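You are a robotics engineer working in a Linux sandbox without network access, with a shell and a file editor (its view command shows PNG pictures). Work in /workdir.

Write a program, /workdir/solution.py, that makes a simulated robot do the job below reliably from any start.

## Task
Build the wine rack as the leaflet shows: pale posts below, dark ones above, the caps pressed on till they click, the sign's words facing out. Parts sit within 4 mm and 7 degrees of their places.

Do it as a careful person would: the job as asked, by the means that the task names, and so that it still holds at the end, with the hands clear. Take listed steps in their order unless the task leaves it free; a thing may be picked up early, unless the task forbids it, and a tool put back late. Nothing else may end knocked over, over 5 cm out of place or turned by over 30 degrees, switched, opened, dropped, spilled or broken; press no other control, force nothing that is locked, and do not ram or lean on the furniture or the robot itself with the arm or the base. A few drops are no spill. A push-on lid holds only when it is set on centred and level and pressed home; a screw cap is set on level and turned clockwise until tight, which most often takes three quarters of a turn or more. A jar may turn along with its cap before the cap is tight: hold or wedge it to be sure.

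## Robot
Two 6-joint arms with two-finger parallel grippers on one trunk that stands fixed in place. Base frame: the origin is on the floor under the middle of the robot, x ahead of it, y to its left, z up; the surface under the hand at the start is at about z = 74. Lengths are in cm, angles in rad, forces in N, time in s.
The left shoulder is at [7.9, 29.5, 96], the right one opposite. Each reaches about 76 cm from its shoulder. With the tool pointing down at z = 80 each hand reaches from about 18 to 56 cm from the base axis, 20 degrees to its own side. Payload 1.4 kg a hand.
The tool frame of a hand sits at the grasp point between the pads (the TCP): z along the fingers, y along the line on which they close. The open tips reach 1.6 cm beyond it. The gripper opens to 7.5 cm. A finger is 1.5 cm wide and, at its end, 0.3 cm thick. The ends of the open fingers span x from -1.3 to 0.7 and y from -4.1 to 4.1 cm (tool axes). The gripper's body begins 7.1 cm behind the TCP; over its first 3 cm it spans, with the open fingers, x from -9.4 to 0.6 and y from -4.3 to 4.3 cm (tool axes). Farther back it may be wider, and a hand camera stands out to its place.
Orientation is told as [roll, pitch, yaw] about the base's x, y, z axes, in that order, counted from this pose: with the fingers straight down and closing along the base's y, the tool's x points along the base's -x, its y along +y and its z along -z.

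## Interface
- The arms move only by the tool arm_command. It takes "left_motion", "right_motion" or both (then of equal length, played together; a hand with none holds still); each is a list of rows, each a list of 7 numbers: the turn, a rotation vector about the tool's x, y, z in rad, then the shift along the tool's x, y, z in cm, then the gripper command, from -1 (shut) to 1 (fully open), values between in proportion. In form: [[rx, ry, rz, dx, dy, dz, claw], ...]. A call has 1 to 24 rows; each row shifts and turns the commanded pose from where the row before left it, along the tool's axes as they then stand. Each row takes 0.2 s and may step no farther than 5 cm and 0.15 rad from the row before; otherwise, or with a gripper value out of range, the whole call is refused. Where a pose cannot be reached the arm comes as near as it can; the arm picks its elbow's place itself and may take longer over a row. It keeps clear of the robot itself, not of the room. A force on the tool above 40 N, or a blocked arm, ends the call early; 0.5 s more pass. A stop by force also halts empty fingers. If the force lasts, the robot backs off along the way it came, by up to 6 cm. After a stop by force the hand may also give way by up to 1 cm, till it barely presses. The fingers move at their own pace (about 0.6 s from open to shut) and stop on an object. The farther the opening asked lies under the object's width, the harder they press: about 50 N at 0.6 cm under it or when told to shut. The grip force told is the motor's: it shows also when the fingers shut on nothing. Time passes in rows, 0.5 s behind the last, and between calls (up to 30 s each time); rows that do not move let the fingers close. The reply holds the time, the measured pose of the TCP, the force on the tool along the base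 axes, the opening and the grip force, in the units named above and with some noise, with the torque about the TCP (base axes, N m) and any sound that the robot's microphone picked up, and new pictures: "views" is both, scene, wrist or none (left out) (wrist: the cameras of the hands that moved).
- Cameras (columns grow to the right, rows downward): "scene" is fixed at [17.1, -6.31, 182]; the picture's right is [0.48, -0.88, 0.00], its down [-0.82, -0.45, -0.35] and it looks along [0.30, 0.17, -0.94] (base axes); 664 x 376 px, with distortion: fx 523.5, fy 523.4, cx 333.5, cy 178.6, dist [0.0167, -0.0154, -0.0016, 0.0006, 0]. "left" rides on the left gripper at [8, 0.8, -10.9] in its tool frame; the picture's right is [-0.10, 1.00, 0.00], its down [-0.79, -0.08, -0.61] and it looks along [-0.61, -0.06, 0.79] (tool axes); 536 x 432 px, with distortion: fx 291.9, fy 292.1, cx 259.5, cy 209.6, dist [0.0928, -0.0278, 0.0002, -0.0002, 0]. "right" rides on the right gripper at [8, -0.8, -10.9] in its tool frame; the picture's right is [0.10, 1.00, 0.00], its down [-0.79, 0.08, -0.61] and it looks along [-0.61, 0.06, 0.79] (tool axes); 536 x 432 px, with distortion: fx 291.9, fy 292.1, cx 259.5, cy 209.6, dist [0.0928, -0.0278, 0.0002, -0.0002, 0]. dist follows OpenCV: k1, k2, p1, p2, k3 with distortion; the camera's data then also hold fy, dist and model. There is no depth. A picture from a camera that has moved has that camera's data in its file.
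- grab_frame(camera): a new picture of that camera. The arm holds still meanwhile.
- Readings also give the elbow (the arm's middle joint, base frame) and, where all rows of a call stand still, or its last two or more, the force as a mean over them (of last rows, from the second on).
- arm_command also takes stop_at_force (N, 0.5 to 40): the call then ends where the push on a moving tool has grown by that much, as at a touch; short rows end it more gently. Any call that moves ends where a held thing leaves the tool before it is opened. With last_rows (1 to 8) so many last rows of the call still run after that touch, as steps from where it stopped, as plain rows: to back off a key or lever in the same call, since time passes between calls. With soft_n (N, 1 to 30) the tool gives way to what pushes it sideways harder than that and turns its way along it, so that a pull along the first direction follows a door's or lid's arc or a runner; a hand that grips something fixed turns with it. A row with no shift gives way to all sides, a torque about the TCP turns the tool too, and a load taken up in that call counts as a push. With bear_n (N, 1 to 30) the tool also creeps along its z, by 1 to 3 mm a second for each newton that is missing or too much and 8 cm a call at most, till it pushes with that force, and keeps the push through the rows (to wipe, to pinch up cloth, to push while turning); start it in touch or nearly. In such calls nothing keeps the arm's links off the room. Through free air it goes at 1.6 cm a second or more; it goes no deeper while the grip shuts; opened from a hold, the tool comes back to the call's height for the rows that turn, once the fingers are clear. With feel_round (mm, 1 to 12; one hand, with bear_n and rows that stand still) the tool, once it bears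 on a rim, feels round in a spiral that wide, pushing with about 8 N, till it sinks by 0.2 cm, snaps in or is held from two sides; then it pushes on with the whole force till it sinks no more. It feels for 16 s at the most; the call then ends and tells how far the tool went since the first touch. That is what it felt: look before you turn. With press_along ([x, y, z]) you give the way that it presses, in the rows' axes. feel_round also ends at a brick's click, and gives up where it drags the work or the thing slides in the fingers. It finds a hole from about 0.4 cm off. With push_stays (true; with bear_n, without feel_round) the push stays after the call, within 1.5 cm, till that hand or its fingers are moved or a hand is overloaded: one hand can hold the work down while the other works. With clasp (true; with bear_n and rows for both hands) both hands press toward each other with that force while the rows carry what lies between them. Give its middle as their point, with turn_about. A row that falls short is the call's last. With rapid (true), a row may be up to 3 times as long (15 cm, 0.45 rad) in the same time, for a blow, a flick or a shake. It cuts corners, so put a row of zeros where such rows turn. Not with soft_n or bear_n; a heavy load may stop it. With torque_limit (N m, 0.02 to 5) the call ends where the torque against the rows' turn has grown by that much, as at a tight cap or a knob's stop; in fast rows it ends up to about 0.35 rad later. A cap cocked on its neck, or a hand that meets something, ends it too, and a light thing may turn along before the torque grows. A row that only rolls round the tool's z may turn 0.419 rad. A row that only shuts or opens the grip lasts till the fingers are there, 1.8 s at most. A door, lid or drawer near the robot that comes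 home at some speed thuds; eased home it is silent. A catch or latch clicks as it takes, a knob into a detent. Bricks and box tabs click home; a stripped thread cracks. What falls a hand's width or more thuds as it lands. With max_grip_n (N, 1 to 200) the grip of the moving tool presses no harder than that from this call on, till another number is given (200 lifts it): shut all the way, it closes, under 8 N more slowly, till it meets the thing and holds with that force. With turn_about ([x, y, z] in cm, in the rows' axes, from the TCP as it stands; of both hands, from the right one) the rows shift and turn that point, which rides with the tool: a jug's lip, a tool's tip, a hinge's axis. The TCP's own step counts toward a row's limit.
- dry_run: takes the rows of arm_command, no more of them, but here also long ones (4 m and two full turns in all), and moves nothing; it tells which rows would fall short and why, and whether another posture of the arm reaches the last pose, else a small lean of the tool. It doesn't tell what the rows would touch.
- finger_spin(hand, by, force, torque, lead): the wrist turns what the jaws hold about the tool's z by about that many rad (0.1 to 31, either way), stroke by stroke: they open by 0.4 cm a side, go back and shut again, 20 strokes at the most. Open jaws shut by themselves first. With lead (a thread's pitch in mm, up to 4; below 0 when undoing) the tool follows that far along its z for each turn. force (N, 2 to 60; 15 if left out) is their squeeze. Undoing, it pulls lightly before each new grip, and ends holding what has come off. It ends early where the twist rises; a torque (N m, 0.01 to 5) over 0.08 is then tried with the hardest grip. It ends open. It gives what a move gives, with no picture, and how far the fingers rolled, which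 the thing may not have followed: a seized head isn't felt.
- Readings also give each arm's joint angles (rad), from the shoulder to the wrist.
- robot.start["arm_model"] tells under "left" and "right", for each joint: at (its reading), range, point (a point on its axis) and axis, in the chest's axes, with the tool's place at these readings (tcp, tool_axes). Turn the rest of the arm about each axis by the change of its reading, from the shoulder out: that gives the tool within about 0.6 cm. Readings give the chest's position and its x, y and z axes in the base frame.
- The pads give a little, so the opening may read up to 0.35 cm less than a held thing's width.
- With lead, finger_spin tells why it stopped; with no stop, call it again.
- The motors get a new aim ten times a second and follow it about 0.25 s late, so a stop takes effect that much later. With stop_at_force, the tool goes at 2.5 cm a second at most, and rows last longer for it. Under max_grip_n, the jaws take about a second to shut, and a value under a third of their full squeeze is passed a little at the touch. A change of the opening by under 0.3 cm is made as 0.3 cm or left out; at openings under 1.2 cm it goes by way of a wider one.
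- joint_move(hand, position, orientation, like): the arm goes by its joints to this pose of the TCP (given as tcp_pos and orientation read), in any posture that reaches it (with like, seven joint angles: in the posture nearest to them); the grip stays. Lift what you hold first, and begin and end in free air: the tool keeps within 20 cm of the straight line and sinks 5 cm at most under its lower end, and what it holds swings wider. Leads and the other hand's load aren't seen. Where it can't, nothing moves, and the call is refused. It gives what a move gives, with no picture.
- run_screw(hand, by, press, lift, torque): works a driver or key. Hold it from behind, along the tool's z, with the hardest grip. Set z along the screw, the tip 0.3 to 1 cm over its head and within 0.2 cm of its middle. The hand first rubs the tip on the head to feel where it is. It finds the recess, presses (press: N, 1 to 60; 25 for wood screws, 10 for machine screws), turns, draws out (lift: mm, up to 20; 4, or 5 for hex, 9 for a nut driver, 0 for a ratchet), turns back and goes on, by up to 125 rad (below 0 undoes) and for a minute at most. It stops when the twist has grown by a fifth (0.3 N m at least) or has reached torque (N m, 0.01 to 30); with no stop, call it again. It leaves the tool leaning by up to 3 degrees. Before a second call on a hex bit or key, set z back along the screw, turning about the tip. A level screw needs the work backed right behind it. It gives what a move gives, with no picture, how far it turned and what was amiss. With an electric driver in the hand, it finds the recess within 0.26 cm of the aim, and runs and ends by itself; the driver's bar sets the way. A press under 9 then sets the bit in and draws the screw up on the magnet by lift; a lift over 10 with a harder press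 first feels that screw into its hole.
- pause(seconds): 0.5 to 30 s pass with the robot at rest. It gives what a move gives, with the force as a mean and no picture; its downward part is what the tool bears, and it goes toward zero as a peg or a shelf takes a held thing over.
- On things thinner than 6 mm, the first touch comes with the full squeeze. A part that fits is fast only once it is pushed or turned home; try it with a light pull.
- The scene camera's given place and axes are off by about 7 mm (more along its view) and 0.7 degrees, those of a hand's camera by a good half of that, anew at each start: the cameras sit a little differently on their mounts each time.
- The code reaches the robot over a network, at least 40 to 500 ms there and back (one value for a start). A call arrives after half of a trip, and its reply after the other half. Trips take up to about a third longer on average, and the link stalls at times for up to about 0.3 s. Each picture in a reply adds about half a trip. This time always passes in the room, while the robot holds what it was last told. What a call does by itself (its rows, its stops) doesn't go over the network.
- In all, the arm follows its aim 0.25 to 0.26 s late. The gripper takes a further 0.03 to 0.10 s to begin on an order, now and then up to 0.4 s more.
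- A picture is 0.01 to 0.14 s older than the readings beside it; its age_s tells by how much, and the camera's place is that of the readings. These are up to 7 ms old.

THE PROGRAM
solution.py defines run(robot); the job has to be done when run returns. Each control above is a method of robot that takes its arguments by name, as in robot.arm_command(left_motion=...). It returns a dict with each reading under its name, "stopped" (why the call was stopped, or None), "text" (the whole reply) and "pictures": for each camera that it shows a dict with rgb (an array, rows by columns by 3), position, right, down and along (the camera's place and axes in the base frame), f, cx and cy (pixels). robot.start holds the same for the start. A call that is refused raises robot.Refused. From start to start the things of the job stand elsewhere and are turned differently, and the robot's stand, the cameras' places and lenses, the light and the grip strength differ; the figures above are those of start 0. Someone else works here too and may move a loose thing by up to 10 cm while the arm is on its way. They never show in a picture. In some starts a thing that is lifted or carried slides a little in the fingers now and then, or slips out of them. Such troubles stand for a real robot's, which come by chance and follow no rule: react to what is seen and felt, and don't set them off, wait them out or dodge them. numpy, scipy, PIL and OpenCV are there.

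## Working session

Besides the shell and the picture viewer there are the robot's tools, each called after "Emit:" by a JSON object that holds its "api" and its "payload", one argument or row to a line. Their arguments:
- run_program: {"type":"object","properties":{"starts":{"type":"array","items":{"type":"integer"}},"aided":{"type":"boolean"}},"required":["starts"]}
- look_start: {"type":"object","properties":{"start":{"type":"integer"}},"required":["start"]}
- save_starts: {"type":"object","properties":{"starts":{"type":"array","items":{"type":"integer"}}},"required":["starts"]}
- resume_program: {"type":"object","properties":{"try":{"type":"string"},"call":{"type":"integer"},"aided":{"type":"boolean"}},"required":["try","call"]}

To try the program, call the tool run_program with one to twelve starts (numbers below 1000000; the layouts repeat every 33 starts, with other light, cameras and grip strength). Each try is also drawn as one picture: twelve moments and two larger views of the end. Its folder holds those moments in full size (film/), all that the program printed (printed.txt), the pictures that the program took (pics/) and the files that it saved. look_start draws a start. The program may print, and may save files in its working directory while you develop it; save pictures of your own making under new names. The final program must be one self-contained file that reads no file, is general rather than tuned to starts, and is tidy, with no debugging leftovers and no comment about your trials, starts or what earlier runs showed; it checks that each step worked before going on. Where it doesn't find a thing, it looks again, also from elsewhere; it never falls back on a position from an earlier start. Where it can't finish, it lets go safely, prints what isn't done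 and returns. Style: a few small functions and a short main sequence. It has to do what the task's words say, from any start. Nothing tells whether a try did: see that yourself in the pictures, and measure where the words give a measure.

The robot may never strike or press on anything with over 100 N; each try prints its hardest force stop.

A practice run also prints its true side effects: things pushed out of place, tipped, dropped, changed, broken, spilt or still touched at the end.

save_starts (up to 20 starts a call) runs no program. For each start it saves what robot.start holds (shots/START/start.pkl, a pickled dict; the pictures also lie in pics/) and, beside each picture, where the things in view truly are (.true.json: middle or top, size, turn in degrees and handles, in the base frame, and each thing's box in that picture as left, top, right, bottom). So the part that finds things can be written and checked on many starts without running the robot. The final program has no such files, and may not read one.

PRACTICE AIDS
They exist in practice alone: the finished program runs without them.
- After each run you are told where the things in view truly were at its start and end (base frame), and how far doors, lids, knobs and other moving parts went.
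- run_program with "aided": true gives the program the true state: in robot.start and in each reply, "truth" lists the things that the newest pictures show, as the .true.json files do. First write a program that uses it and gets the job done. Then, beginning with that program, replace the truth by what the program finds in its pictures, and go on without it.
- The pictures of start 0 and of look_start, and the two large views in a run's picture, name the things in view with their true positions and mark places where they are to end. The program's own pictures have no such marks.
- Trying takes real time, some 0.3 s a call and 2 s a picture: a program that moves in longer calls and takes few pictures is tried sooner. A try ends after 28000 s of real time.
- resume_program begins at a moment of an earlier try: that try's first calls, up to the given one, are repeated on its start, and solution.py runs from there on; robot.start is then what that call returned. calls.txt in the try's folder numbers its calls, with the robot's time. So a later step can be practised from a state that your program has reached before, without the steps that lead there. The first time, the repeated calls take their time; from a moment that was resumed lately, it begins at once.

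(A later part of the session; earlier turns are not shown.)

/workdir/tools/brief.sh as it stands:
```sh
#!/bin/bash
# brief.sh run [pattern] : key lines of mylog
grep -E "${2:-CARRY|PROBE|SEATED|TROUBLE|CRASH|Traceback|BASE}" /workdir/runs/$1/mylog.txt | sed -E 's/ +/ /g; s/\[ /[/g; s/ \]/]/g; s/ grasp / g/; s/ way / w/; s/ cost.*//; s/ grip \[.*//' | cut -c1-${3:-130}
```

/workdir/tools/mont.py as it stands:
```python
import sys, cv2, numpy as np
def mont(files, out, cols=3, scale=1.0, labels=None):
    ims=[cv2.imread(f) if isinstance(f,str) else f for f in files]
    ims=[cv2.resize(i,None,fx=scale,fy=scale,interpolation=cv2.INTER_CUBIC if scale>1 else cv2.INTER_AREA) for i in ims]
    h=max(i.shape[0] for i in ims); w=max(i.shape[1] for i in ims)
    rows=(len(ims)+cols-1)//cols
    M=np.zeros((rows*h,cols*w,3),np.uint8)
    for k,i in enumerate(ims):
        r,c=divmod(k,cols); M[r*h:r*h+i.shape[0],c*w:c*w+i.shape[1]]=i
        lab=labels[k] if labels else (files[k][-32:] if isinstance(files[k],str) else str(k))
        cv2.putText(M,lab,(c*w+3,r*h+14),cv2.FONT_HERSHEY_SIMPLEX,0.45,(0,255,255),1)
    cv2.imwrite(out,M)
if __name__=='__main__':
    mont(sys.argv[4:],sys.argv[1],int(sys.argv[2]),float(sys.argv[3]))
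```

Emit:
{"api": "run_program", "payload": {
  "starts": [49,38,41,44,45,47,48,51],
  "aided": true
}}

```text
start 49: the simulator could not run this start; take another

start 38: the program ran to its end; ended at 1812 s after 778 calls; force stops 0; side effects: none; picture: runs/029_start38/film.png
truly, at the start (base frame, cm): rack base middle [34.7, 5.2, 77.0], turned -97.0 degrees; scalloped rail middle [24.1, 40.6, 75.4], turned -94.0 degrees; scalloped rail middle [29.2, 44.2, 75.4], turned -90.0 degrees; scalloped rail middle [33.9, 44.2, 75.4], turned 87.0 degrees; scalloped rail middle [39.7, 43.4, 75.4], turned -92.0 degrees; scalloped rail middle [45.7, 44.9, 75.4], turned -92.0 degrees; scalloped rail middle [54.1, 21.7, 75.4], turned -80.0 degrees; dark post middle [50.0, -16.7, 80.6], turned -90.0 degrees; dark post middle [50.0, -21.9, 80.6], turned -90.0 degrees; dark post middle [50.0, -27.1, 80.6], turned -90.0 degrees; dark post middle [50.0, -32.3, 80.6], turned -90.0 degrees; pale post middle [44.0, -16.7, 80.6], turned -90.0 degrees; pale post middle [44.0, -21.9, 80.6], turned -90.0 degrees; pale post middle [44.0, -27.1, 80.6], turned -90.0 degrees; pale post middle [44.0, -32.3, 80.6], turned -90.0 degrees; slate sign middle [28.4, -28.9, 76.5], turned -90.0 degrees
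truly, at the end (base frame, cm): rack base middle [34.7, 5.2, 77.0], turned -97.0 degrees; scalloped rail middle [42.0, 4.3, 77.2], turned 83.0 degrees; scalloped rail middle [30.1, 5.8, 77.2], turned 83.0 degrees; scalloped rail middle [42.0, 4.3, 87.4], turned -97.0 degrees; scalloped rail middle [30.1, 5.9, 87.4], turned 83.0 degrees; scalloped rail middle [42.0, 4.3, 97.6], turned 83.0 degrees; scalloped rail middle [30.1, 5.9, 97.6], turned -97.0 degrees; dark post middle [43.8, 18.1, 94.6], turned -88.0 degrees; dark post middle [31.9, 19.8, 94.6], turned 55.0 degrees; dark post middle [28.3, -8.0, 94.6], turned 173.0 degrees; dark post middle [40.2, -9.6, 94.6], turned 14.0 degrees; pale post middle [43.8, 18.1, 84.4], turned 52.0 degrees; pale post middle [31.9, 19.7, 84.4], turned 52.0 degrees; pale post middle [28.3, -8.0, 84.4], turned 33.0 degrees; pale post middle [40.2, -9.6, 84.4], turned 92.0 degrees; slate sign middle [26.3, 6.4, 77.9], turned -98.0 degrees
The rack is built.

start 41: the program ran to its end; ended at 1186 s after 526 calls; force stops 0; side effects: none; picture: runs/029_start41/film.png
truly, at the start (base frame, cm): rack base middle [40.7, 6.6, 77.0], turned -69.0 degrees; scalloped rail middle [26.4, 44.3, 75.4], turned -96.0 degrees; scalloped rail middle [33.2, 42.5, 75.4], turned -91.0 degrees; scalloped rail middle [39.2, 42.5, 75.4], turned -97.0 degrees; scalloped rail middle [47.0, 42.5, 75.4], turned -91.0 degrees; scalloped rail middle [51.4, 42.5, 75.4], turned -90.0 degrees; scalloped rail middle [63.9, 49.8, 75.4], turned -91.0 degrees; dark post middle [56.4, -16.2, 80.6], turned -90.0 degrees; dark post middle [56.4, -21.4, 80.6], turned -90.0 degrees; dark post middle [56.4, -26.6, 80.6], turned -90.0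 degrees; dark post middle [56.4, -31.8, 80.6], turned -90.0 degrees; pale post middle [50.4, -16.2, 80.6], turned -90.0 degrees; pale post middle [50.4, -21.4, 80.6], turned -90.0 degrees; pale post middle [50.4, -26.6, 80.6], turned -90.0 degrees; pale post middle [50.4, -31.8, 80.6], turned -90.0 degrees; slate sign middle [30.8, -24.0, 76.5], turned -95.0 degrees
truly, at the end (base frame, cm): rack base middle [40.7, 6.6, 77.0], turned -69.0 degrees; scalloped rail middle [47.6, 9.2, 77.2], turned 111.0 degrees; scalloped rail middle [36.3, 4.9, 77.2], turned 111.0 degrees; scalloped rail middle [47.6, 9.2, 87.4], turned 111.0 degrees; scalloped rail middle [36.3, 4.9, 87.4], turned 111.0 degrees; scalloped rail middle [47.6, 9.1, 97.6], turned 111.0 degrees; scalloped rail middle [36.3, 5.0, 97.6], turned 111.0 degrees; dark post middle [41.4, -8.1, 94.6], turned -21.0 degrees; dark post middle [31.3, 18.0, 94.6], turned -100.0 degrees; dark post middle [52.6, -3.9, 94.6], turned -139.0 degrees; dark post middle [42.6, 22.2, 94.6], turned -78.0 degrees; pale post middle [41.4, -8.1, 84.4], turned 17.0 degrees; pale post middle [31.4, 18.0, 84.4], turned -79.0 degrees; pale post middle [52.6, -3.9, 84.4], turned -179.0 degrees; pale post middle [42.6, 22.2, 84.4], turned -76.0 degrees; slate sign middle [32.8, 3.5, 77.9], turned -69.0 degrees
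The rack is built.

start 44: the program ran to its end; ended at 1269 s after 602 calls; force stops 0; side effects: none; picture: runs/029_start44/film.png
truly, at the start (base frame, cm): rack base middle [47.2, 10.4, 77.0], turned 85.0 degrees; scalloped rail middle [26.6, 34.2, 75.4], turned -105.0 degrees; scalloped rail middle [35.5, 48.7, 75.4], turned -88.0 degrees; scalloped rail middle [41.0, 47.9, 75.4], turned -94.0 degrees; scalloped rail middle [46.5, 45.2, 75.4], turned -92.0 degrees; scalloped rail middle [52.2, 49.6, 75.4], turned -89.0 degrees; scalloped rail middle [58.0, 49.4, 75.4], turned -88.0 degrees; dark post middle [58.9, -11.4, 80.6], turned -86.0 degrees; dark post middle [59.3, -16.6, 80.6], turned -86.0 degrees; dark post middle [59.6, -21.8, 80.6], turned -86.0 degrees; dark post middle [59.9, -27.0, 80.6], turned -86.0 degrees; pale post middle [53.0, -11.8, 80.6], turned -86.0 degrees; pale post middle [53.3, -17.0, 80.6], turned -86.0 degrees; pale post middle [53.6, -22.2, 80.6], turned -86.0 degrees; pale post middle [54.0, -27.4, 80.6], turned -86.0 degrees; slate sign middle [32.4, -16.5, 76.5], turned -90.0 degrees
truly, at the end (base frame, cm): rack base middle [38.2, 12.5, 77.0], turned 74.0 degrees; scalloped rail middle [42.7, 11.3, 77.2], turned -106.0 degrees; scalloped rail middle [31.1, 14.6, 77.2], turned 74.0 degrees; scalloped rail middle [42.8, 11.3, 87.4], turned 74.0 degrees; scalloped rail middle [31.2, 14.6, 87.4], turned 74.0 degrees; scalloped rail middle [42.7, 11.3, 97.6], turned 74.0 degrees; scalloped rail middle [31.2, 14.7, 97.6], turned 73.0 degrees; dark post middle [46.7, 24.7, 94.6], turned -94.0 degrees; dark post middle [35.1, 28.1, 94.6], turned 66.0 degrees; dark post middle [38.8, -2.2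, 94.6], turned -54.0 degrees; dark post middle [27.2, 1.2, 94.6], turned -93.0 degrees; pale post middle [46.6, 24.7, 84.4], turned 26.0 degrees; pale post middle [35.1, 28.0, 84.4], turned 46.0 degrees; pale post middle [27.3, 1.1, 84.4], turned 45.0 degrees; pale post middle [38.8, -2.2, 84.4], turned -35.0 degrees; slate sign middle [46.5, 10.1, 77.9], turned 74.0 degrees
The rack is built.

start 45: the program ran to its end; ended at 1290 s after 605 calls; force stops 1, the hardest at 40 N; side effects: none; picture: runs/029_start45/film.png
truly, at the start (base frame, cm): rack base middle [36.6, -5.7, 77.0], turned -179.0 degrees; scalloped rail middle [24.1, 37.5, 75.4], turned -92.0 degrees; scalloped rail middle [38.5, 34.7, 75.4], turned -82.0 degrees; scalloped rail middle [34.9, 12.2, 75.4], turned -178.0 degrees; scalloped rail middle [62.5, 41.3, 75.4], turned 96.0 degrees; scalloped rail middle [56.4, 31.2, 75.4], turned -90.0 degrees; scalloped rail middle [47.5, 37.3, 75.4], turned -88.0 degrees; dark post middle [50.3, -22.2, 80.6], turned -89.0 degrees; dark post middle [50.4, -27.4, 80.6], turned -89.0 degrees; dark post middle [50.5, -32.6, 80.6], turned -89.0 degrees; dark post middle [50.6, -37.8, 80.6], turned -89.0 degrees; pale post middle [44.3, -22.3, 80.6], turned -89.0 degrees; pale post middle [44.4, -27.5, 80.6], turned -89.0 degrees; pale post middle [44.5, -32.7, 80.6], turned -89.0 degrees; pale post middle [44.6, -37.9, 80.6], turned -89.0 degrees; slate sign middle [26.7, -29.5, 76.5], turned -112.0 degrees
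truly, at the end (base frame, cm): rack base middle [39.5, -3.3, 77.0], turned -178.0 degrees; scalloped rail middle [39.3, 1.4, 77.2], turned -178.0 degrees; scalloped rail middle [39.3, 1.3, 87.4], turned 2.0 degrees; scalloped rail middle [39.6, -10.6, 77.2], turned -178.0 degrees; scalloped rail middle [39.7, -10.6, 97.6], turned -178.0 degrees; scalloped rail middle [39.3, 1.3, 97.6], turned -178.0 degrees; scalloped rail middle [39.8, -10.7, 87.4], turned -178.0 degrees; dark post middle [25.3, 0.9, 94.6], turned -148.0 degrees; dark post middle [25.7, -11.1, 94.6], turned -47.0 degrees; dark post middle [53.8, -10.1, 94.6], turned -167.0 degrees; dark post middle [53.3, 1.8, 94.6], turned -108.0 degrees; pale post middle [53.3, 1.8, 84.4], turned 31.0 degrees; pale post middle [53.7, -10.2, 84.4], turned -28.0 degrees; pale post middle [25.7, -11.1, 84.4], turned -27.0 degrees; pale post middle [25.3, 0.9, 84.4], turned 92.0 degrees; slate sign middle [39.1, 5.2, 77.9], turned 1.0 degrees
Not done: the rail at (-14.0, -4.65) of level 1

start 47: the program ran to its end; ended at 1211 s after 530 calls; force stops 0; side effects: none; picture: runs/029_start47/film.png
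truly, at the start (base frame, cm): rack base middle [41.5, -3.3, 77.0], turned -88.0 degrees; scalloped rail middle [31.7, 34.2, 75.4], turned -95.0 degrees; scalloped rail middle [40.4, 30.7, 75.4], turned -90.0 degrees; scalloped rail middle [46.2, 34.1, 75.4], turned -90.0 degrees; scalloped rail middle [52.1, 34.0, 75.4], turned -90.0 degrees; scalloped rail middle [56.5, 33.5, 75.4], turned -92.0 degrees; scalloped rail middle [62.7, 32.0, 75.4], turned -87.0 degrees; dark post middle [58.2, -28.7, 80.6], turned -91.0 degrees; dark post middle [58.1, -33.9, 80.6], turned -91.0 degrees; dark post middle [58.0, -39.1, 80.6], turned -91.0 degrees; dark post middle [57.9, -44.3, 80.6], turned -91.0 degrees; pale post middle [52.2, -28.6, 80.6], turned -91.0 degrees; pale post middle [52.1, -33.8, 80.6], turned -91.0 degrees; pale post middle [52.0, -39.0, 80.6], turned -91.0 degrees; pale post middle [51.9, -44.2, 80.6], turned -91.0 degrees; slate sign middle [33.3, -33.0, 76.5], turned -80.0 degrees
truly, at the end (base frame, cm): rack base middle [38.7, -5.7, 77.0], turned -75.0 degrees; scalloped rail middle [45.8, -3.9, 77.2], turned 105.0 degrees; scalloped rail middle [34.2, -6.9, 77.2], turned 105.0 degrees; scalloped rail middle [45.8, -3.8, 87.4], turned 105.0 degrees; scalloped rail middle [34.2, -6.9, 87.4], turned -75.0 degrees; scalloped rail middle [45.9, -3.8, 97.6], turned 105.0 degrees; scalloped rail middle [34.1, -6.8, 97.6], turned -75.0 degrees; dark post middle [37.7, -20.3, 94.6], turned -5.0 degrees; dark post middle [30.6, 6.7, 94.6], turned -46.0 degrees; dark post middle [49.5, -17.4, 94.6], turned -85.0 degrees; dark post middle [42.3, 9.7, 94.6], turned -45.0 degrees; pale post middle [42.2, 9.8, 84.4], turned 74.0 degrees; pale post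 middle [49.4, -17.4, 84.4], turned -66.0 degrees; pale post middle [37.7, -20.4, 84.4], turned 16.0 degrees; pale post middle [30.6, 6.7, 84.4], turned 95.0 degrees; slate sign middle [30.4, -7.9, 77.9], turned -75.0 degrees
The rack is built.

start 48: the simulator could not run this start; take another

start 51: the program ran to its end; ended at 1048 s after 507 calls; force stops 0; side effects: none; picture: runs/029_start51/film.png
truly, at the start (base frame, cm): rack base middle [46.7, 5.1, 77.0], turned -91.0 degrees; scalloped rail middle [26.8, 44.4, 75.4], turned -88.0 degrees; scalloped rail middle [34.7, 39.2, 75.4], turned -93.0 degrees; scalloped rail middle [40.2, 42.5, 75.4], turned -90.0 degrees; scalloped rail middle [47.1, 40.6, 75.4], turned -81.0 degrees; scalloped rail middle [54.5, 44.0, 75.4], turned 90.0 degrees; scalloped rail middle [61.5, 26.4, 75.4], turned -91.0 degrees; dark post middle [54.3, -16.3, 80.6], turned -90.0 degrees; dark post middle [54.2, -21.5, 80.6], turned -90.0 degrees; dark post middle [54.2, -26.7, 80.6], turned -90.0 degrees; dark post middle [54.1, -31.9, 80.6], turned -90.0 degrees; pale post middle [48.3, -16.3, 80.6], turned -90.0 degrees; pale post middle [48.2, -21.5, 80.6], turned -90.0 degrees; pale post middle [48.2, -26.7, 80.6], turned -90.0 degrees; pale post middle [48.1, -31.9, 80.6], turned -90.0 degrees; slate sign middle [30.6, -26.6, 76.5], turned -111.0 degrees
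truly, at the end (base frame, cm): rack base middle [39.1, 6.8, 77.0], turned -79.0 degrees; scalloped rail middle [46.3, 8.2, 77.2], turned 101.0 degrees; scalloped rail middle [34.5, 5.9, 77.2], turned 100.0 degrees; scalloped rail middle [46.4, 8.2, 87.4], turned 101.0 degrees; scalloped rail middle [34.5, 6.0, 87.4], turned -80.0 degrees; scalloped rail middle [46.4, 8.2, 97.6], turned -80.0 degrees; scalloped rail middle [34.6, 6.0, 97.6], turned -80.0 degrees; dark post middle [37.1, -7.7, 94.6], turned -31.0 degrees; dark post middle [49.0, -5.5, 94.6], turned -109.0 degrees; dark post middle [32.0, 19.8, 94.6], turned -110.0 degrees; dark post middle [43.9, 21.9, 94.6], turned -49.0 degrees; pale post middle [43.8, 21.9, 84.4], turned 29.0 degrees; pale post middle [32.0, 19.8, 84.4], turned 50.0 degrees; pale post middle [48.9, -5.6, 84.4], turned -30.0 degrees; pale post middle [37.1, -7.8, 84.4], turned 30.0 degrees; slate sign middle [30.7, 5.2, 77.9], turned -80.0 degrees
The rack is built.
```

```bash
cd /workdir; ls -d runs/029*; for s in 49 48; do ls runs/029_start$s 2>/dev/null | wc -l; tail -2 runs/029_start$s/mylog.txt | cut -c1-200; done; for s in 38 41 44 45 47 51; do echo == $s; tools/brief.sh 029_start$s "TROUBLE|Traceback|SALVAGE|DELIVER|EXAMINED|ASIDE|GONE|NUDGE|SEEK|lettered|LOOKED" 135 | sed 's/np.int64//g' | head -40; done; free -m
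```

```text
runs/029_start38
runs/029_start41
runs/029_start44
runs/029_start45
runs/029_start47
runs/029_start48
runs/029_start49
runs/029_start51
179
[303 637s] CARRY dark post [ 57.96 -20.98  74.8 ] to [41.43 22.17 88.79] right grasp 4 way 16 cost 1.27 0.48
[303 637s] move left 1 [ 25.45  34.61 102.38]
192
[318 642s] look: change [[ 0.08  0.04 -0.51] [ 0.08  0.04 -0.51]] share 0.57 grip [ 0.27 -0.01  0.4   0.    0.   -0.  ]
[319 653s]     r 4 miss [-0.12  0.13  0.82] [ 0.18 -0.28 -1.2   1.09  0.09  0.11] [ 1 -1  1 -1 -1 -1] [-0.37  0.29 -0.41 -0.13 -0.12 -0.07]
== 38
[19 40s] lettered [(-0.1), (-0.1), (0.1), (0.1)]
[23 62s] lettered [(-0.1), (-0.1), (0.1), (0.1)]
[29 82s] EXAMINED cap 0.83 [23.59 -38.04 75.23] x [-0.63 -0.78 -0.01] z [-0.03 0.01 1.]
[36 112s] EXAMINED cap 0.82 [22.51 -19.27 75.18] x [0.45 -0.89 0.01] z [0.01 0.01 1.]
[503 1174s] TROUBLE the rail does not go on
[506 1180s] DELIVER rail left 0.34
[624 1447s] TROUBLE the rail does not go on
[627 1453s] ASIDE rail [49.1 27.] tilt 0.00 [0. 0. 1.]
[645 1498s] EXAMINED rail 0.91 [46.57 35.24 75.54] x [-0.27 0.96 0.01] z [-0.01 -0.02 1.]
[723 1685s] TROUBLE a pose was out of reach
[726 1690s] DELIVER cap right 1.95
[749 1747s] TROUBLE a pose was out of reach
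[752 1751s] DELIVER cap right 1.95
[774 1803s] LOOKED [('s', (3), (2)), ('p', (3), (3))]
== 41
[19 37s] lettered [(-0.1), (-0.1), (0.1), (0.1)]
[23 59s] lettered [(-0.1), (-0.1), (0.1), (-0.09)]
[30 84s] EXAMINED cap 0.82 [24.44 -19.91 75.16] x [0.23 -0.97 -0.02] z [-0. -0.03 1.]
[363 814s] TROUBLE stopped in row 5 (left hand): the held thing left the tool; the commanded pose is now the measured one
[378 848s] EXAMINED rail 0.95 [56.36 38.85 75.37] x [0.2 0.98 0.] z [-0.02 0. 1.]
[456 1024s] SEEK [235. 114.] [-0. -0. 0. -0. -0. 0.]
[522 1176s] LOOKED [('s', (13), (8))]
== 44
[19 35s] lettered [(-0.1), (-0.1), (0.55), (0.1)]
[19 35s] lettered [(-0.1), (-0.1), (0.55), (0.1)]
[40 105s] SEEK [171. 89.] [0. 0. -0. 0. 0. -0.]
[45 120s] SEEK [170. 87.] [0. 0. 0. 0. 0. -0.]
[450 942s] TROUBLE the fingers do not get around the rail
[598 1262s] LOOKED [('p', 0, 0), ('p', (2), (2))]
== 45
[19 35s] lettered [(-0.1), (-0.1), (0.1), (0.1)]
[23 56s] lettered [(-0.1), (-0.1), (0.1), (0.14)]
[385 786s] SEEK [284. 152.] [0. -0. -0. -0. -0. -0.]
[403 835s] SEEK [376. 205.] [-0. 0. 0. -0. -0. -0.]
[451 947s] TROUBLE stopped in row 5 (left hand): the force on the tool passed its limit at 40 N (the readings are from after the stop);
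[471 989s] SEEK [160. 66.] [0. 0. -0. 0. -0. -0.]
[506 1076s] SEEK [201. 88.] [0. 0. 0. 0. -0. -0.]
[601 1282s] LOOKED [('s', 0, 0), ('r', (61), (12))]
== 47
[19 39s] lettered [(-0.1), (-0.1), (0.1), (0.1)]
[23 65s] lettered [(-0.1), (-0.1), (0.89), (-0.12)]
[526 1201s] LOOKED [('s', 0, 0), ('c', (51), (26))]
== 51
[19 35s] lettered [(-0.1), (-0.1), (0.94), (0.1)]
[19 35s] lettered [(-0.1), (-0.1), (0.94), (0.1)]
[383 791s] SEEK [166. 122.] [0.04 -0.09 -0.01 0. -0. 0.01]
[503 1041s] LOOKED [('s', (1), (1))]
               total        used        free      shared  buff/cache   available
Mem:            3984         388        2863          13         979        3596
Swap:              0           0           0
```

```bash
cd /workdir && ls && wc -l src/*.py && ls runs 2>/dev/null | tail -5; cat tools/brief.sh tools/ctx.sh
```

```text
dev
pics
runs
shots
solution.py
src
src_020
src_026b
start0
tools
view
    85 src/a_base.py
   115 src/b_parts.py
   188 src/c_arm.py
   203 src/d_vision.py
   180 src/e_scene.py
   162 src/f_find.py
   118 src/g_space.py
   182 src/h_rig.py
   144 src/i_survey.py
   192 src/j_plan.py
   407 src/k_skills.py
   155 src/l_arrange.py
   135 src/m_recover.py
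    65 src/z_main.py
  2331 total
029_start45
029_start47
029_start48
029_start49
029_start51
#!/bin/bash
# brief.sh run [pattern] : key lines of mylog
grep -E "${2:-CARRY|PROBE|SEATED|TROUBLE|CRASH|Traceback|BASE}" /workdir/runs/$1/mylog.txt | sed -E 's/ +/ /g; s/\[ /[/g; s/ \]/]/g; s/ grasp / g/; s/ way / w/; s/ cost.*//; s/ grip \[.*//' | cut -c1-${3:-130}
#!/bin/bash
# ctx.sh run n0 n1 [regex]: log lines between two calls
awk -v a=$2 -v b=$3 '{n=substr($1,2)+0; if(n>=a&&n<=b)print}' /workdir/runs/$1/mylog.txt | grep -v " miss \[" | grep -E "${4:-.}" | sed -E 's/ +/ /g; s/\[ /[/g; s/ \]/]/g; s/\] \[/][/g' | cut -c1-${5:-170}
```

```bash
cd /workdir && cat src/f_find.py
```

```text
# ---------------------------------------------------------------- finding parts in a plan of the table

CELL = 0.4
PLAN = np.stack(np.meshgrid(np.arange(8, 84, CELL), np.arange(-64, 84, CELL), indexing="ij"), -1)


def plan_view(views, paint, height):
    """From -1 to 1: how much the views agree that there is this paint at this height over the table."""
    points = np.dstack([PLAN, np.full(PLAN.shape[:2], TABLE + height)])
    total, weights = 0, 1e-2
    for view in views:
        pixels, depth = view.camera.project(view.T, points)
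        weight = (sample(view.taken, pixels) == 0) * (depth > 5) * (35 / norm(points - view.T[:3, 3])) ** 4
        total, weights = total + weight * (2 * sample(view.paint[paint], pixels) - 1), weights + weight
    return (total / weights).astype(np.float32)


# For each kind: its paint, the heights at which that shows, its half length and half width.
LOOKS = {"base": (DARK, [BOARD], 16, 9.85), "mat": (BLUE, [MAT], 10.4, 9), "rail": (WOOD, [0, 1.4], 15.6, 1.1),
         "pale post": (WOOD, [1.5, 3.5, 5.5, 7.5], 0.8, 0.8), "dark post": (DARK, [1.5, 3.5, 5.5, 7.5], 0.8, 0.8),
         "cap": (BRASS, [0.5, 1.6], 0.8, 0.8), "stand": (WOOD, [0.4], 4.5, 2.05), "sign": (BLACK, [2.2, 4.0], 3.2, 0.4)}


def footprint(points, T, half, margin=0.0):
    """How much of each cell lies within a rectangle."""
    local = (points - T[:2, 3]) @ T[:2, :2]
    return np.clip((np.add(half, margin) - np.abs(local)) / CELL + 0.5, 0, 1).prod(-1)


def table_edges(views):
    """The table's front edge (x) and its right and left edges (y)."""
    other = plan_view(views, OTHER, 0) - plan_view(views, GREY, 0)
    xs, ys = PLAN[:, 0, 0], PLAN[0, :, 1]
    front = xs[np.cumsum(other[:, np.abs(ys - 10) < 45].mean(1) + 0.1)[xs < 35].argmax()]
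    across = np.cumsum(other[(xs > front + 3) & (xs < front + 35)].mean(0))
    return front, ys[across[ys < -30].argmax()], ys[np.where(ys > 40, across, np.inf).argmin()]


def candidates(views, kind, taken, edges):
    """Places at which the pictures look like a part of this kind, the likeliest first."""
    paint, heights, *half = LOOKS[kind]
    plan = np.mean([plan_view(views, paint, h) for h in heights], 0)
    for part in taken:
        plan -= (plan + 1) * footprint(PLAN, part.world(), LOOKS[part.kind][2:], 0.5)
    reach = np.arange(-int((norm(half) + 2) / CELL), int((norm(half) + 2) / CELL) + 1) * CELL
    cells = np.stack(np.meshgrid(reach, reach, indexing="ij"), -1)
    yaws, scores = np.arange(0, np.pi, 0.8 / half[0]) if half[0] > 1 else [0.0], []
    for yaw in yaws:
        inner, near, far = (footprint(cells, flat(0, 0, 0, yaw), half, margin) for margin in (0, 0.6, 1.4))
        kernel = 0.6 * inner / inner.sum() - 0.4 * (far - near) / (far - near).sum()
        scores.append(cv2.filter2D(plan, -1, kernel.astype(np.float32), borderType=cv2.BORDER_CONSTANT))
    score, turn = np.max(scores, 0), np.argmax(scores, 0)
    score[(PLAN[..., 0] < edges[0]) | (PLAN[..., 1] < edges[1]) | (PLAN[..., 1] > edges[2])] = -1
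    while True:
        best = np.unravel_index(score.argmax(), score.shape)
        T = flat(*PLAN[best], TABLE, yaws[turn[best]])
        yield score[best], T
        score[footprint(PLAN, T, 2 * np.array(half)) > 0] = -1


# ---------------------------------------------------------------- finding one part, however it lies

LIES = {"rail": [(k * QUARTER, 0, 0) for k in (1, 2, 3)], "sign": [(QUARTER, 0, 0)], "cap": [(0, QUARTER, 0), (0, np.pi, 0)],
        "pale post": [(0, QUARTER, 0)], "dark post": [(0, QUARTER, 0)]}  # the turns by which a kind can come to lie


class Traces:
    """What some views show of a kind's paints that no known part accounts for."""

    def __init__(self, views, kind):
        self.views, self.kind, self.shape = views, kind, SHAPES[kind]
        paints = set(self.shape.paints) if "post" in kind else {LOOKS[kind][0]}
        self.maps = {paint: [view.unexplained(paint) for view in views] for paint in paints}

    def votes(self, points, paint):
        """From -1 to 1: how much the views agree that there is such paint at these points."""
        total, weight = 0, 1
        for view, image in zip(self.views, self.maps[paint]):
            pixels, depth = view.camera.project(view.T, points)
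            vote = sample(image, pixels) * (depth > 5)
            total, weight = total + vote, weight + np.abs(vote)
        return total / weight

    def sightings(self, edges, base):
        """Points on the table or the rack at which a paint shows, with that paint, the likeliest first."""
        plan, heights = PLAN[::2, ::2], np.r_[0.6:6:0.9, 6:29:1.4]
        grid = np.array([np.dstack([plan, np.full(plan.shape[:2], TABLE + height)]) for height in heights])
        x, y, z = np.moveaxis(grid, -1, 0)
        possible = (x > edges[0]) & (y > edges[1]) & (y < edges[2])
        possible &= (z < TABLE + 6) | (footprint(plan, base.T, LOOKS["base"][2:], 3) > 0)
        scores = np.array([[self.votes(plane, paint) for plane in grid] for paint in self.maps])
        scores = (ndimage.gaussian_filter(scores, (0, 0.5, 0.6, 0.6)) - (z - TABLE) / 300) * possible
        while scores.max() > 0.4:
            paint, *cell = np.unravel_index(scores.argmax(), scores.shape)
            point = grid[tuple(cell)]
            log("sighting", self.kind, point, scores.max())  # dev
            yield point, list(self.maps)[paint]
            scores[..., norm(plan - point[:2]) < 6] = 0

    def poses(self, point, paint, space):
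        """For each lie and heading, the pose around a point that fills the traces best and stays out of other things."""
        rng, shape, found = np.random.default_rng(0), self.shape, []
        piece = np.repeat(np.arange(len(shape.paints)), np.diff(shape.ends))
        inner = shape.middles[piece] + 0.85 * (shape.points - shape.middles[piece]) - shape.middle
        marks = {p: rng.permutation(inner[shape.paints[piece] == p])[:60 // len(self.maps)] for p in self.maps}
        cloud, spread = np.vstack(list(marks.values())), 0.6 / np.r_[1, 1, 1, [1.5, 0.75] * norm(inner).max(keepdims=True)]
        for lie, quarter in itertools.product([(0, 0, 0)] + LIES.get(self.kind, []), range(4)):
            guesses = np.c_[np.zeros((600, 3)), rng.normal(0, 0.08, 600), (quarter + rng.random(600)) * QUARTER]
            for turn in range(11):
                T = np.tile(np.eye(4), (len(guesses), 1, 1))
                T[:, :3, :3] = (Rot.from_euler("yz", guesses[:, 3:]) * Rot.from_rotvec(lie)).as_matrix()
                if not turn:
                    guesses[:, :3] = point - apply(T, rng.choice(marks[paint], (600, 1)))[:, 0] * rng.random((600, 1)) ** 0.3
                T[:, :3, 3] = guesses[:, :3]
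                scores = np.mean([self.votes(apply(T, marks[p]), p).mean(1) for p in marks], 0)
                scores += 0.2 * np.minimum(0, space.gaps(apply(T, cloud[::2]), 0.1).min(1))
                best = guesses[np.argsort(-scores)[:20]]
                guesses = np.vstack([best, np.repeat(best, 15, 0) + 0.8 ** turn * rng.normal(0, spread, (300, 5))])
            found.append((scores.max(), T[scores.argmax()] @ shift(*-shape.middle)))
        return sorted(found, key=lambda pair: -pair[0])


def best_match(parts, views, kind, poses):
    """Fits a part to all views at once from each of some poses; gives the one that matches best, and how well."""
    scene, part, views, trials = Scene(), Part(kind, np.eye(4)), [copy.copy(view) for view in views], []
    scene.parts = [Part(other.kind, other.world()) for other in parts] + [part]
    for other in scene.parts:
        scene.doubt(other, 0.15 * RESTING)
    for view in views:
        view.camera = copy.copy(view.camera)
        view.camera.parent, view.camera.T = None, view.T
        scene.doubt(view.camera, [0.07] * 3 + [0.002] * 3)
    before, reach = scene.snapshot(), np.ptp(part.shape.points, axis=0) / 2
    spread = np.r_[0.3 + reach / 15, 0.25 / np.maximum(np.roll(reach, 1), np.roll(reach, 2)) * [1, 1, reach[0] != reach[1]]]
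    for T in poses:
        scene.restore(before)
        part.T = T
        scene.doubt(part, spread)
        tally = scene.fit(views)
        expected, hits = tally.get(part, (0, 0))
        trials.append((hits - expected / 2, share(tally, part), part.T))
        log("   match", hits, expected, apply(part.T, part.shape.middle), part.T[:3, 0], part.T[:3, 2])  # dev
    return max(trials, key=lambda trial: trial[0])[1:]


def lettered(views, T):
    """The sign's pose, turned so that its words are where the pictures show them, and how clearly they do."""
    line, trials = np.array([[(x, -0.3, z) for x in np.linspace(-2.0, 2.0, 40)] for z in (2.9, 3.2, 3.5)]), []
    for axis in np.eye(4, 3):
        W = T @ pose((0, 0, 2.1), np.pi * axis) @ shift(z=-2.1)
        score = 0.1 * W[2, 2]
        for view in views:
            pixels, depth = view.camera.project(view.T, apply(W, line))
            facing = unit(W[:3, 3] - view.T[:3, 3]) @ W[:3, 1]
            bare = (sample(view.paint[BLACK] + view.paint[GREY], pixels) > 0.4) & (sample(view.blind, pixels) == 0)
            if facing > 0.2 and depth.min() > 5 and bare.mean() > 0.7:
                green = np.log(sample(view.rgb, pixels)[..., 1] + 8)
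                score += facing * np.clip(np.abs(green - ndimage.uniform_filter1d(green, 9))[bare].mean() / 0.04 - 1, -1, 2)
        trials.append((score, W))
    score, W = max(trials, key=lambda trial: trial[0])
    log("lettered", [round(t[0], 2) for t in trials])  # dev
    return W, score - max(other for other, V in trials if V[:3, 1] @ W[:3, 1] < 0)
```

```bash
cd /workdir && cat src/m_recover.py src/z_main.py
```

```text
# ---------------------------------------------------------------- getting over trouble

PATIENCE = 8  # so many troubles are borne in one step


def inspect(rig, points, count, square_to=None):
    """Views of some points from so many sides."""
    views = []
    for _ in range(count):
        options = [(*viewpoint(rig, arm, points, square_to, [view.T for view in views]), arm) for arm in rig.arms]
        _, q, arm = min(options, key=lambda option: option[0])
        make_room(rig, arm, q)
        rig.move(arm, q, 0.0)
        rig.look(arm)
        views += rig.seen
    return views


def read_sign(rig, sign, views):
    """Makes out which way the sign's words face, if need be by a look at its sides."""
    if lettered(views, sign.T)[1] < 0.4:
        views = views + inspect(rig, apply(sign.T, sign.shape.middles), 2, heading(sign.T))
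    sign.T = lettered(views, sign.T)[0]
    rig.scene.doubt(sign, 0.2 * RESTING)


def examine(rig, part, views, point, paint):
    """Takes a close look at a sighting, and enters the lost part there if it matches."""
    others = [other for other in rig.scene.parts if norm(other.world()[:2, 3] - point[:2]) < 30 and other.parent is not part]
    space, corners = Space(None, [TOP], others), np.array(list(itertools.product(*zip(part.shape.points.min(0), part.shape.points.max(0)))))
    T = Traces(views, part.kind).poses(point, paint, space)[0][1]
    views += inspect(rig, apply(T, 1.2 * corners), 3)
    poses = Traces(views, part.kind).poses(point, paint, space)
    near = sorted(views, key=lambda view: norm(view.camera.project(view.T, point)[0] - (260, 130)) / 8 + norm(view.T[:3, 3] - point))[:4]
    matched, T = best_match(rig.scene.parts, near, part.kind, [T for score, T in poses[:12] if score > poses[0][0] - 0.15])
    log("EXAMINED", part.kind, matched, apply(T, part.shape.middle), "x", T[:3, 0], "z", T[:3, 2])  # dev
    if not is_seen(matched, part.kind):
        return False
    rig.missing.remove(part)
    T = lettered(views, T)[0] if part.kind == "sign" else T
    T = T @ flat(0, 0, 0, np.pi) if part is rig.base and T[:2, 0] @ part.T[:2, 0] < 0 else T
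    level = ground(rig, T) if part.kind != "mat" else flat(*T[:2, 3], TABLE, heading(T))
    standing = norm(apply(T, corners) - apply(level, corners)).max() < 0.6 or part.kind not in FALLEN
    set_down(rig, part, level if standing else T, 0.2)
    part.fallen = not standing
    rig.scene.loosen(part, np.array([0.15, 0.15, 0.15, 0.01, 0.01, 0.01]) * part.fallen)
    if part.kind == "sign" and standing:
        read_sign(rig, part, views)
    return True


def survey(rig):
    """Finds all parts, and takes a closer look at the sign and at caps that may lie on their sides."""
    rig.forget()
    views = take_stock(rig, tour(rig))
    tally = fit_each(rig, views)
    for sign in loose(rig, "sign"):
        read_sign(rig, sign, views)
    for cap in loose(rig, "cap"):
        if share(tally, cap) < 0.77:
            mislay(rig, cap)
            fit_each(rig, views)
            examine(rig, cap, list(views), cap.T[:3, 3] + cap.shape.middle, BRASS)
    search(rig)
    return True


def search(rig):
    """Looks for the lost parts, first around where they last were and then all over the table."""
    front, right, _ = rig.edges
    around, views, tried = [part.T[:2, 3] for part in rig.missing if part.T[0, 3]], [], []
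    for part in rig.scene.parts:
        if part.parent is None and any(norm(part.T[:2, 3] - place) < 25 for place in around):
            rig.scene.shake(part, 0.4)
    for x, y in around + [(front + dx, right + dy) for dy in (16, 44, 72, 100) for dx in (14, 40)]:
        if rig.missing:
            points = np.array([(x + dx, y + dy, TABLE + 2) for dx in (-13, 0, 13) for dy in (-16, 0, 16)])
            views = views[-6:] + inspect(rig, points, 2)
            tally = fit_each(rig, views)
            for part in [part for part in rig.scene.parts if part.kind in FALLEN and part.parent is None]:
                if is_gone(tally, part):
                    log("GONE", part.kind, part.T[:3, 3], tally[part])  # dev
                    mislay(rig, part)
        for part in list(rig.missing):
            fit_each(rig, views)
            for point, paint in itertools.islice(Traces(views, part.kind).sightings(rig.edges, rig.base), 2):
                if not any(kind == part.kind and norm(point - place) < 4 for kind, place in tried):
                    if examine(rig, part, views, point, paint):
                        break
                    tried.append((part.kind, point))


def free_hands(rig):
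    """Draws the hands back from the parts, and notes what they have lost."""
    rig.relax(*rig.arms)
    for arm in sorted(rig.arms, key=lambda arm: arm.load is not None):
        part = arm.load
        for below in rig.scene.parts:
            below.under = [other for other in below.under if other is not part]
        if part and arm.gap < 0.3:
            arm.load = None
            mislay(rig, part)
        elif part:
            rig.lift_clear(arm)
        elif arm.gap > arm.opening + 0.3 or rig.space(arm).gaps(*arm.spheres(arm.q)).min() < 1:
            rig.set_fingers(min(7.5, max(arm.opening, arm.gap + 1.6)), arm)
            rig.withdraw(arm, back=6.5)
    for arm in sorted(rig.arms, key=lambda arm: -arm.world()[2, 3]):
        with contextlib.suppress(Trouble):
            if not arm.load:
                park(rig, arm)


def persist(rig, step, *things):
    """Repeats a step till it tells that it is done; after trouble it frees the hands and finds what got lost."""
    rig.troubles, trouble, searched = 0, None, list(rig.missing)
    for _ in range(24):
        try:
            if trouble:
                free_hands(rig)
            lost = rig.missing != searched or trouble and rig.missing
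            for arm in rig.arms:
                if arm.load and (lost or step is not bring or trouble and rig.troubles % 2 == 0):
                    set_aside(rig, arm)
            if lost:
                search(rig)
            trouble, searched = None, list(rig.missing)
            if step(rig, *things):
                return
        except Trouble as error:
            log("TROUBLE", error)  # dev
            trouble, rig.troubles = error, rig.troubles + 1
            if rig.troubles == PATIENCE:
                break
    raise trouble or Trouble("a step makes no headway")
# ---------------------------------------------------------------- the job


def leaflet(rig):
    """The seats in the leaflet's order, step by step."""
    steps = [[Seat(rig, "sign")]]
    for level, kind in enumerate(("pale post", "dark post", "cap")):
        steps.append([Seat(rig, "rail", ((-SPAN, y), (SPAN, y)), level) for y in ROWS])
        steps.append([Seat(rig, kind, (corner,), level) for corner in CORNERS])
    return steps


def prepare(rig):
    """Finds the parts, and lays them out so that the hands reach them all."""
    if RESUME: return  # dev
    for step in (survey, right_caps, arrange):
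        persist(rig, step)


def build(rig):
    """Fills the seats, in each step the far ones first."""
    for step in rig.steps:
        if step[0].kind == "rail":
            persist(rig, right_caps)
            persist(rig, deal_caps)
        for seat in sorted(step, key=lambda seat: -norm(seat.pose()[:2, 3] - (6, -20))):
            checkpoint(rig)  # dev
            persist(rig, bring, seat)


def look_over(rig):
    """Looks at the finished rack from two sides; a seat whose part does not show counts as empty."""
    seats = sum(rig.steps, [])
    tally = fit_each(rig, inspect(rig, np.array([seat.pose()[:3, 3] for seat in seats]), 2))
    log("LOOKED", [(seat.kind[0], *tally.get(seat.part, (0, 0))) for seat in seats if share(tally, seat.part) < 0.5])  # dev
    for seat in seats:
        seat.part = None if is_gone(tally, seat.part) else seat.part


def retire(rig):
    """Puts down what the hands still hold, and takes them clear of the rack."""
    with contextlib.suppress(Trouble):
        free_hands(rig)
    for arm in rig.arms:
        with contextlib.suppress(Trouble):
            if arm.load:
                set_aside(rig, arm)
                park(rig, arm)
    rig.look(*rig.arms)  # dev


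def run(robot):
    robot = Recorder(robot)  # dev
    rig = Rig(robot)
    rig.steps = leaflet(rig)
    rig = resumed(RESUME) if RESUME else rig  # dev
    try:
        prepare(rig)
        build(rig)
        look_over(rig)
    except Trouble as trouble:
        print("Stopped:", trouble)
    retire(rig)
    empty = [str(seat) for seat in sum(rig.steps, []) if not seat.part]
    print("Not done: " + ", ".join(empty) if empty else "The rack is built.")
```

```bash
cd /workdir && for s in 38 41 44 45 47 51 48 49; do echo == $s; grep -n "lettered" runs/029_start$s/mylog.txt | head -4 | cut -c1-120; done; ls runs/029_start45 runs/029_start45/pics | head -70; cat tools/zoom.py tools/crops.py tools/state.py
```

```text
== 38
21:[19 40s] lettered [(-0.1), (-0.1), (0.1), (0.1)]
28:[23 62s] lettered [(-0.1), (-0.1), (0.1), (0.1)]
== 41
21:[19 37s] lettered [(-0.1), (-0.1), (0.1), (0.1)]
28:[23 59s] lettered [(-0.1), (-0.1), (0.1), (-0.09)]
== 44
21:[19 35s] lettered [(-0.1), (-0.1), (0.55), (0.1)]
22:[19 35s] lettered [(-0.1), (-0.1), (0.55), (0.1)]
== 45
21:[19 35s] lettered [(-0.1), (-0.1), (0.1), (0.1)]
28:[23 56s] lettered [(-0.1), (-0.1), (0.1), (0.14)]
== 47
21:[19 39s] lettered [(-0.1), (-0.1), (0.1), (0.1)]
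28:[23 65s] lettered [(-0.1), (-0.1), (0.89), (-0.12)]
== 51
21:[19 35s] lettered [(-0.1), (-0.1), (0.94), (0.1)]
22:[19 35s] lettered [(-0.1), (-0.1), (0.94), (0.1)]
== 48
21:[19 35s] lettered [(-0.1), (-0.1), (0.61), (0.1)]
22:[19 35s] lettered [(-0.1), (-0.1), (0.61), (0.1)]
== 49
21:[19 36s] lettered [(-0.1), (-0.1), (0.71), (0.1)]
22:[19 36s] lettered [(-0.1), (-0.1), (0.71), (0.1)]
runs/029_start45:
calls.txt
est.pkl
film
film.png
fit021_right.jpg
fit023_right.jpg
fit027_left.jpg
fit030_right.jpg
fit040_left.jpg
fit040_right.jpg
fit045_right.jpg
fit052_right.jpg
fit057_right.jpg
fit061_right.jpg
fit069_left.jpg
fit069_right.jpg
fit071_left.jpg
fit071_right.jpg
fit077_left.jpg
fit077_right.jpg
fit085_left.jpg
fit085_right.jpg
fit088_left.jpg
fit088_right.jpg
fit093_left.jpg
fit093_right.jpg
fit097_left.jpg
fit097_right.jpg
fit102_left.jpg
fit102_right.jpg
fit104_left.jpg
fit104_right.jpg
fit112_left.jpg
fit112_right.jpg
fit115_left.jpg
fit115_right.jpg
fit120_left.jpg
fit120_right.jpg
fit124_left.jpg
fit124_right.jpg
fit129_left.jpg
fit129_right.jpg
fit137_left.jpg
fit137_right.jpg
fit144_left.jpg
fit152_left.jpg
fit152_right.jpg
fit157_left.jpg
fit157_right.jpg
fit165_left.jpg
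fit165_right.jpg
fit171_right.jpg
fit179_left.jpg
fit179_right.jpg
fit182_left.jpg
fit182_right.jpg
fit190_left.jpg
fit190_right.jpg
fit195_right.jpg
fit203_left.jpg
fit203_right.jpg
fit205_left.jpg
fit205_right.jpg
fit213_left.jpg
fit213_right.jpg
fit217_right.jpg
fit225_left.jpg
fit225_right.jpg
fit227_left.jpg
# zoom.py run n:side:x:y[:r] ...  -> crops of raw picture and overlay
import sys,cv2,numpy as np,glob
sys.path.insert(0,'/workdir/tools')
from mont import mont
run=sys.argv[1]; ims=[]; labs=[]
for a in sys.argv[2:]:
    f=a.split(':'); n=int(f[0]); side={'l':'left','r':'right'}[f[1][0]]
    name=f'/workdir/runs/{run}/my{n:03d}_{side}.png' if f[1].endswith('w') else f'/workdir/runs/{run}/fit{n:03d}_{side}.jpg'
    im=cv2.imread(name)
    if f[1].endswith('w'): im=np.clip(im*1.3,0,255).astype(np.uint8)
    if len(f)>2:
        x,y=int(f[2]),int(f[3]); r=int(f[4]) if len(f)>4 else 70
        im=cv2.copyMakeBorder(im,r,r,r,r,0)[y:y+2*r,x:x+2*r]; im=cv2.resize(im,(432,432),interpolation=cv2.INTER_CUBIC)
    ims.append(im); labs.append(a)
mont(ims,'/workdir/view/a.png',min(len(ims),3 if len(ims)!=4 else 2),1,labs)
# crops.py run x y z [half_cm] : crops of all fitted pictures around a point (by the readings only, rough)
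import sys; sys.path.insert(0,'/workdir/tools')
from lib import *
run=sys.argv[1]; P=np.array(list(map(float,sys.argv[2:5]))); half=float(sys.argv[5]); n0,n1=map(int,sys.argv[6:8]); maxn=int(sys.argv[8]) if len(sys.argv)>8 else 12
est={}
with open(f'/workdir/runs/{run}/est.pkl','rb') as f:
    while True:
        try: e=pickle.load(f); est[e[0]]=e
        except EOFError: break
S=start(int(run.split('start')[1])%33) if False else None
L=load(run,False); d0=L[0]; d0['pictures']={c:{**p,'rgb':np.zeros((432,536,3))} for c,p in d0['pics'].items()}
arms=[Arm(s,d0) for s in('left','right')]; out=[]
for d in L:
    if not n0<=d['n']<=n1: continue
    e=est[min(est,key=lambda n:abs(n-d['n']))]
    for a,(err,cam,_) in zip(arms,e[2]):
        if a.side in d['pics']:
            a.errors,a.camera.T=err,cam; a.read(d); px,z=a.camera.project(a.camera.world(),P)
            if z>5 and 10<px[0]<526 and 10<px[1]<(200 if abs(px[0]-260)<100 else 330):
                im=cv2.remap(cv2.imread(f"/workdir/runs/{run}/"+d['pics'][a.side]['file']),*a.camera.lens,cv2.INTER_CUBIC); r=half*292/float(z)
                M=np.array([[r/100,0,px[0]-r],[0,r/100,px[1]-r]]); c=cv2.warpAffine(im,M,(200,200),flags=cv2.INTER_CUBIC|cv2.WARP_INVERSE_MAP)
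                out.append((float(z),d['n'],a.side[0],np.clip(c*1.3,0,255).astype(np.uint8)))
out=sorted(sorted(out,key=lambda o:o[0])[:maxn],key=lambda o:o[1])
mont([o[3] for o in out],'/workdir/view/a.png',6,1,[f'{o[1]}{o[2]} {o[0]:.0f}' for o in out]); print(len(out))
import sys; sys.path.insert(0,'/workdir/tools')
from lib import *
import lib,types
def rebuild(run,n):
    """a rig as it was after the look of call n"""
    L=load(run,False); d=f'/workdir/runs/{run}/'
    def pics(r): r['pictures']={c:{**p,'rgb':cv2.imread(d+p['file'])[...,::-1].copy()} for c,p in r['pics'].items()}; return r
    rig=Rig(types.SimpleNamespace(start=pics(L[0])))
    tour=[pics(r) for r in L[1:22] if len(r['pics'])==2][:6]
    for a in rig.arms: a.camera.balance([r['pictures'][a.side] for r in tour])
    with open(d+'est.pkl','rb') as f:
        while True:
            m,parts,arms=pickle.load(f)
            if m==n: break
    r=pics(next(x for x in L if x['n']==n)); rig.take(r)
    for a,(e,T,b) in zip(rig.arms,arms):
        a.errors,a.camera.T=e,T; rig.scene.doubt(a,ARM_DOUBT*np.r_[[.03]*6,[1]*6,[.03]*12]); rig.scene.doubt(a.camera,[.03]*3+[.001]*3)
    for k,T,st,t in sorted(parts,key=lambda p:p[0]!='base'):
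        p=rig.base if k=='base' else Part(k,T); set_down(rig,p,T,.1)
        if st=='seated': p.parent,p.T=rig.base,inv(rig.base.T)@T; rig.scene.doubt(p,SEATED)
        if st=='held':
            a=min(rig.arms,key=lambda a:norm(a.world()[:3,3]-T[:3,3])); a.load=p; p.parent,p.T=a.grip,inv(a.world())@T; rig.scene.doubt(a.grip,.4*IN_HAND); rig.scene.doubt(p,np.zeros(6))
    for p in rig.scene.parts:
        if p is rig.base or p.parent is rig.base: p.under=[o for o in rig.scene.parts if o is not p and o.parent is not None and o.world()[2,3]>p.world()[2,3]]
    rig.seen=rig.views(r); rig.edges=(18,-50,70)
    return rig
def looks(run):
    with open(f'/workdir/runs/{run}/est.pkl','rb') as f:
        while True:
            try: yield pickle.load(f)
            except EOFError: return
```

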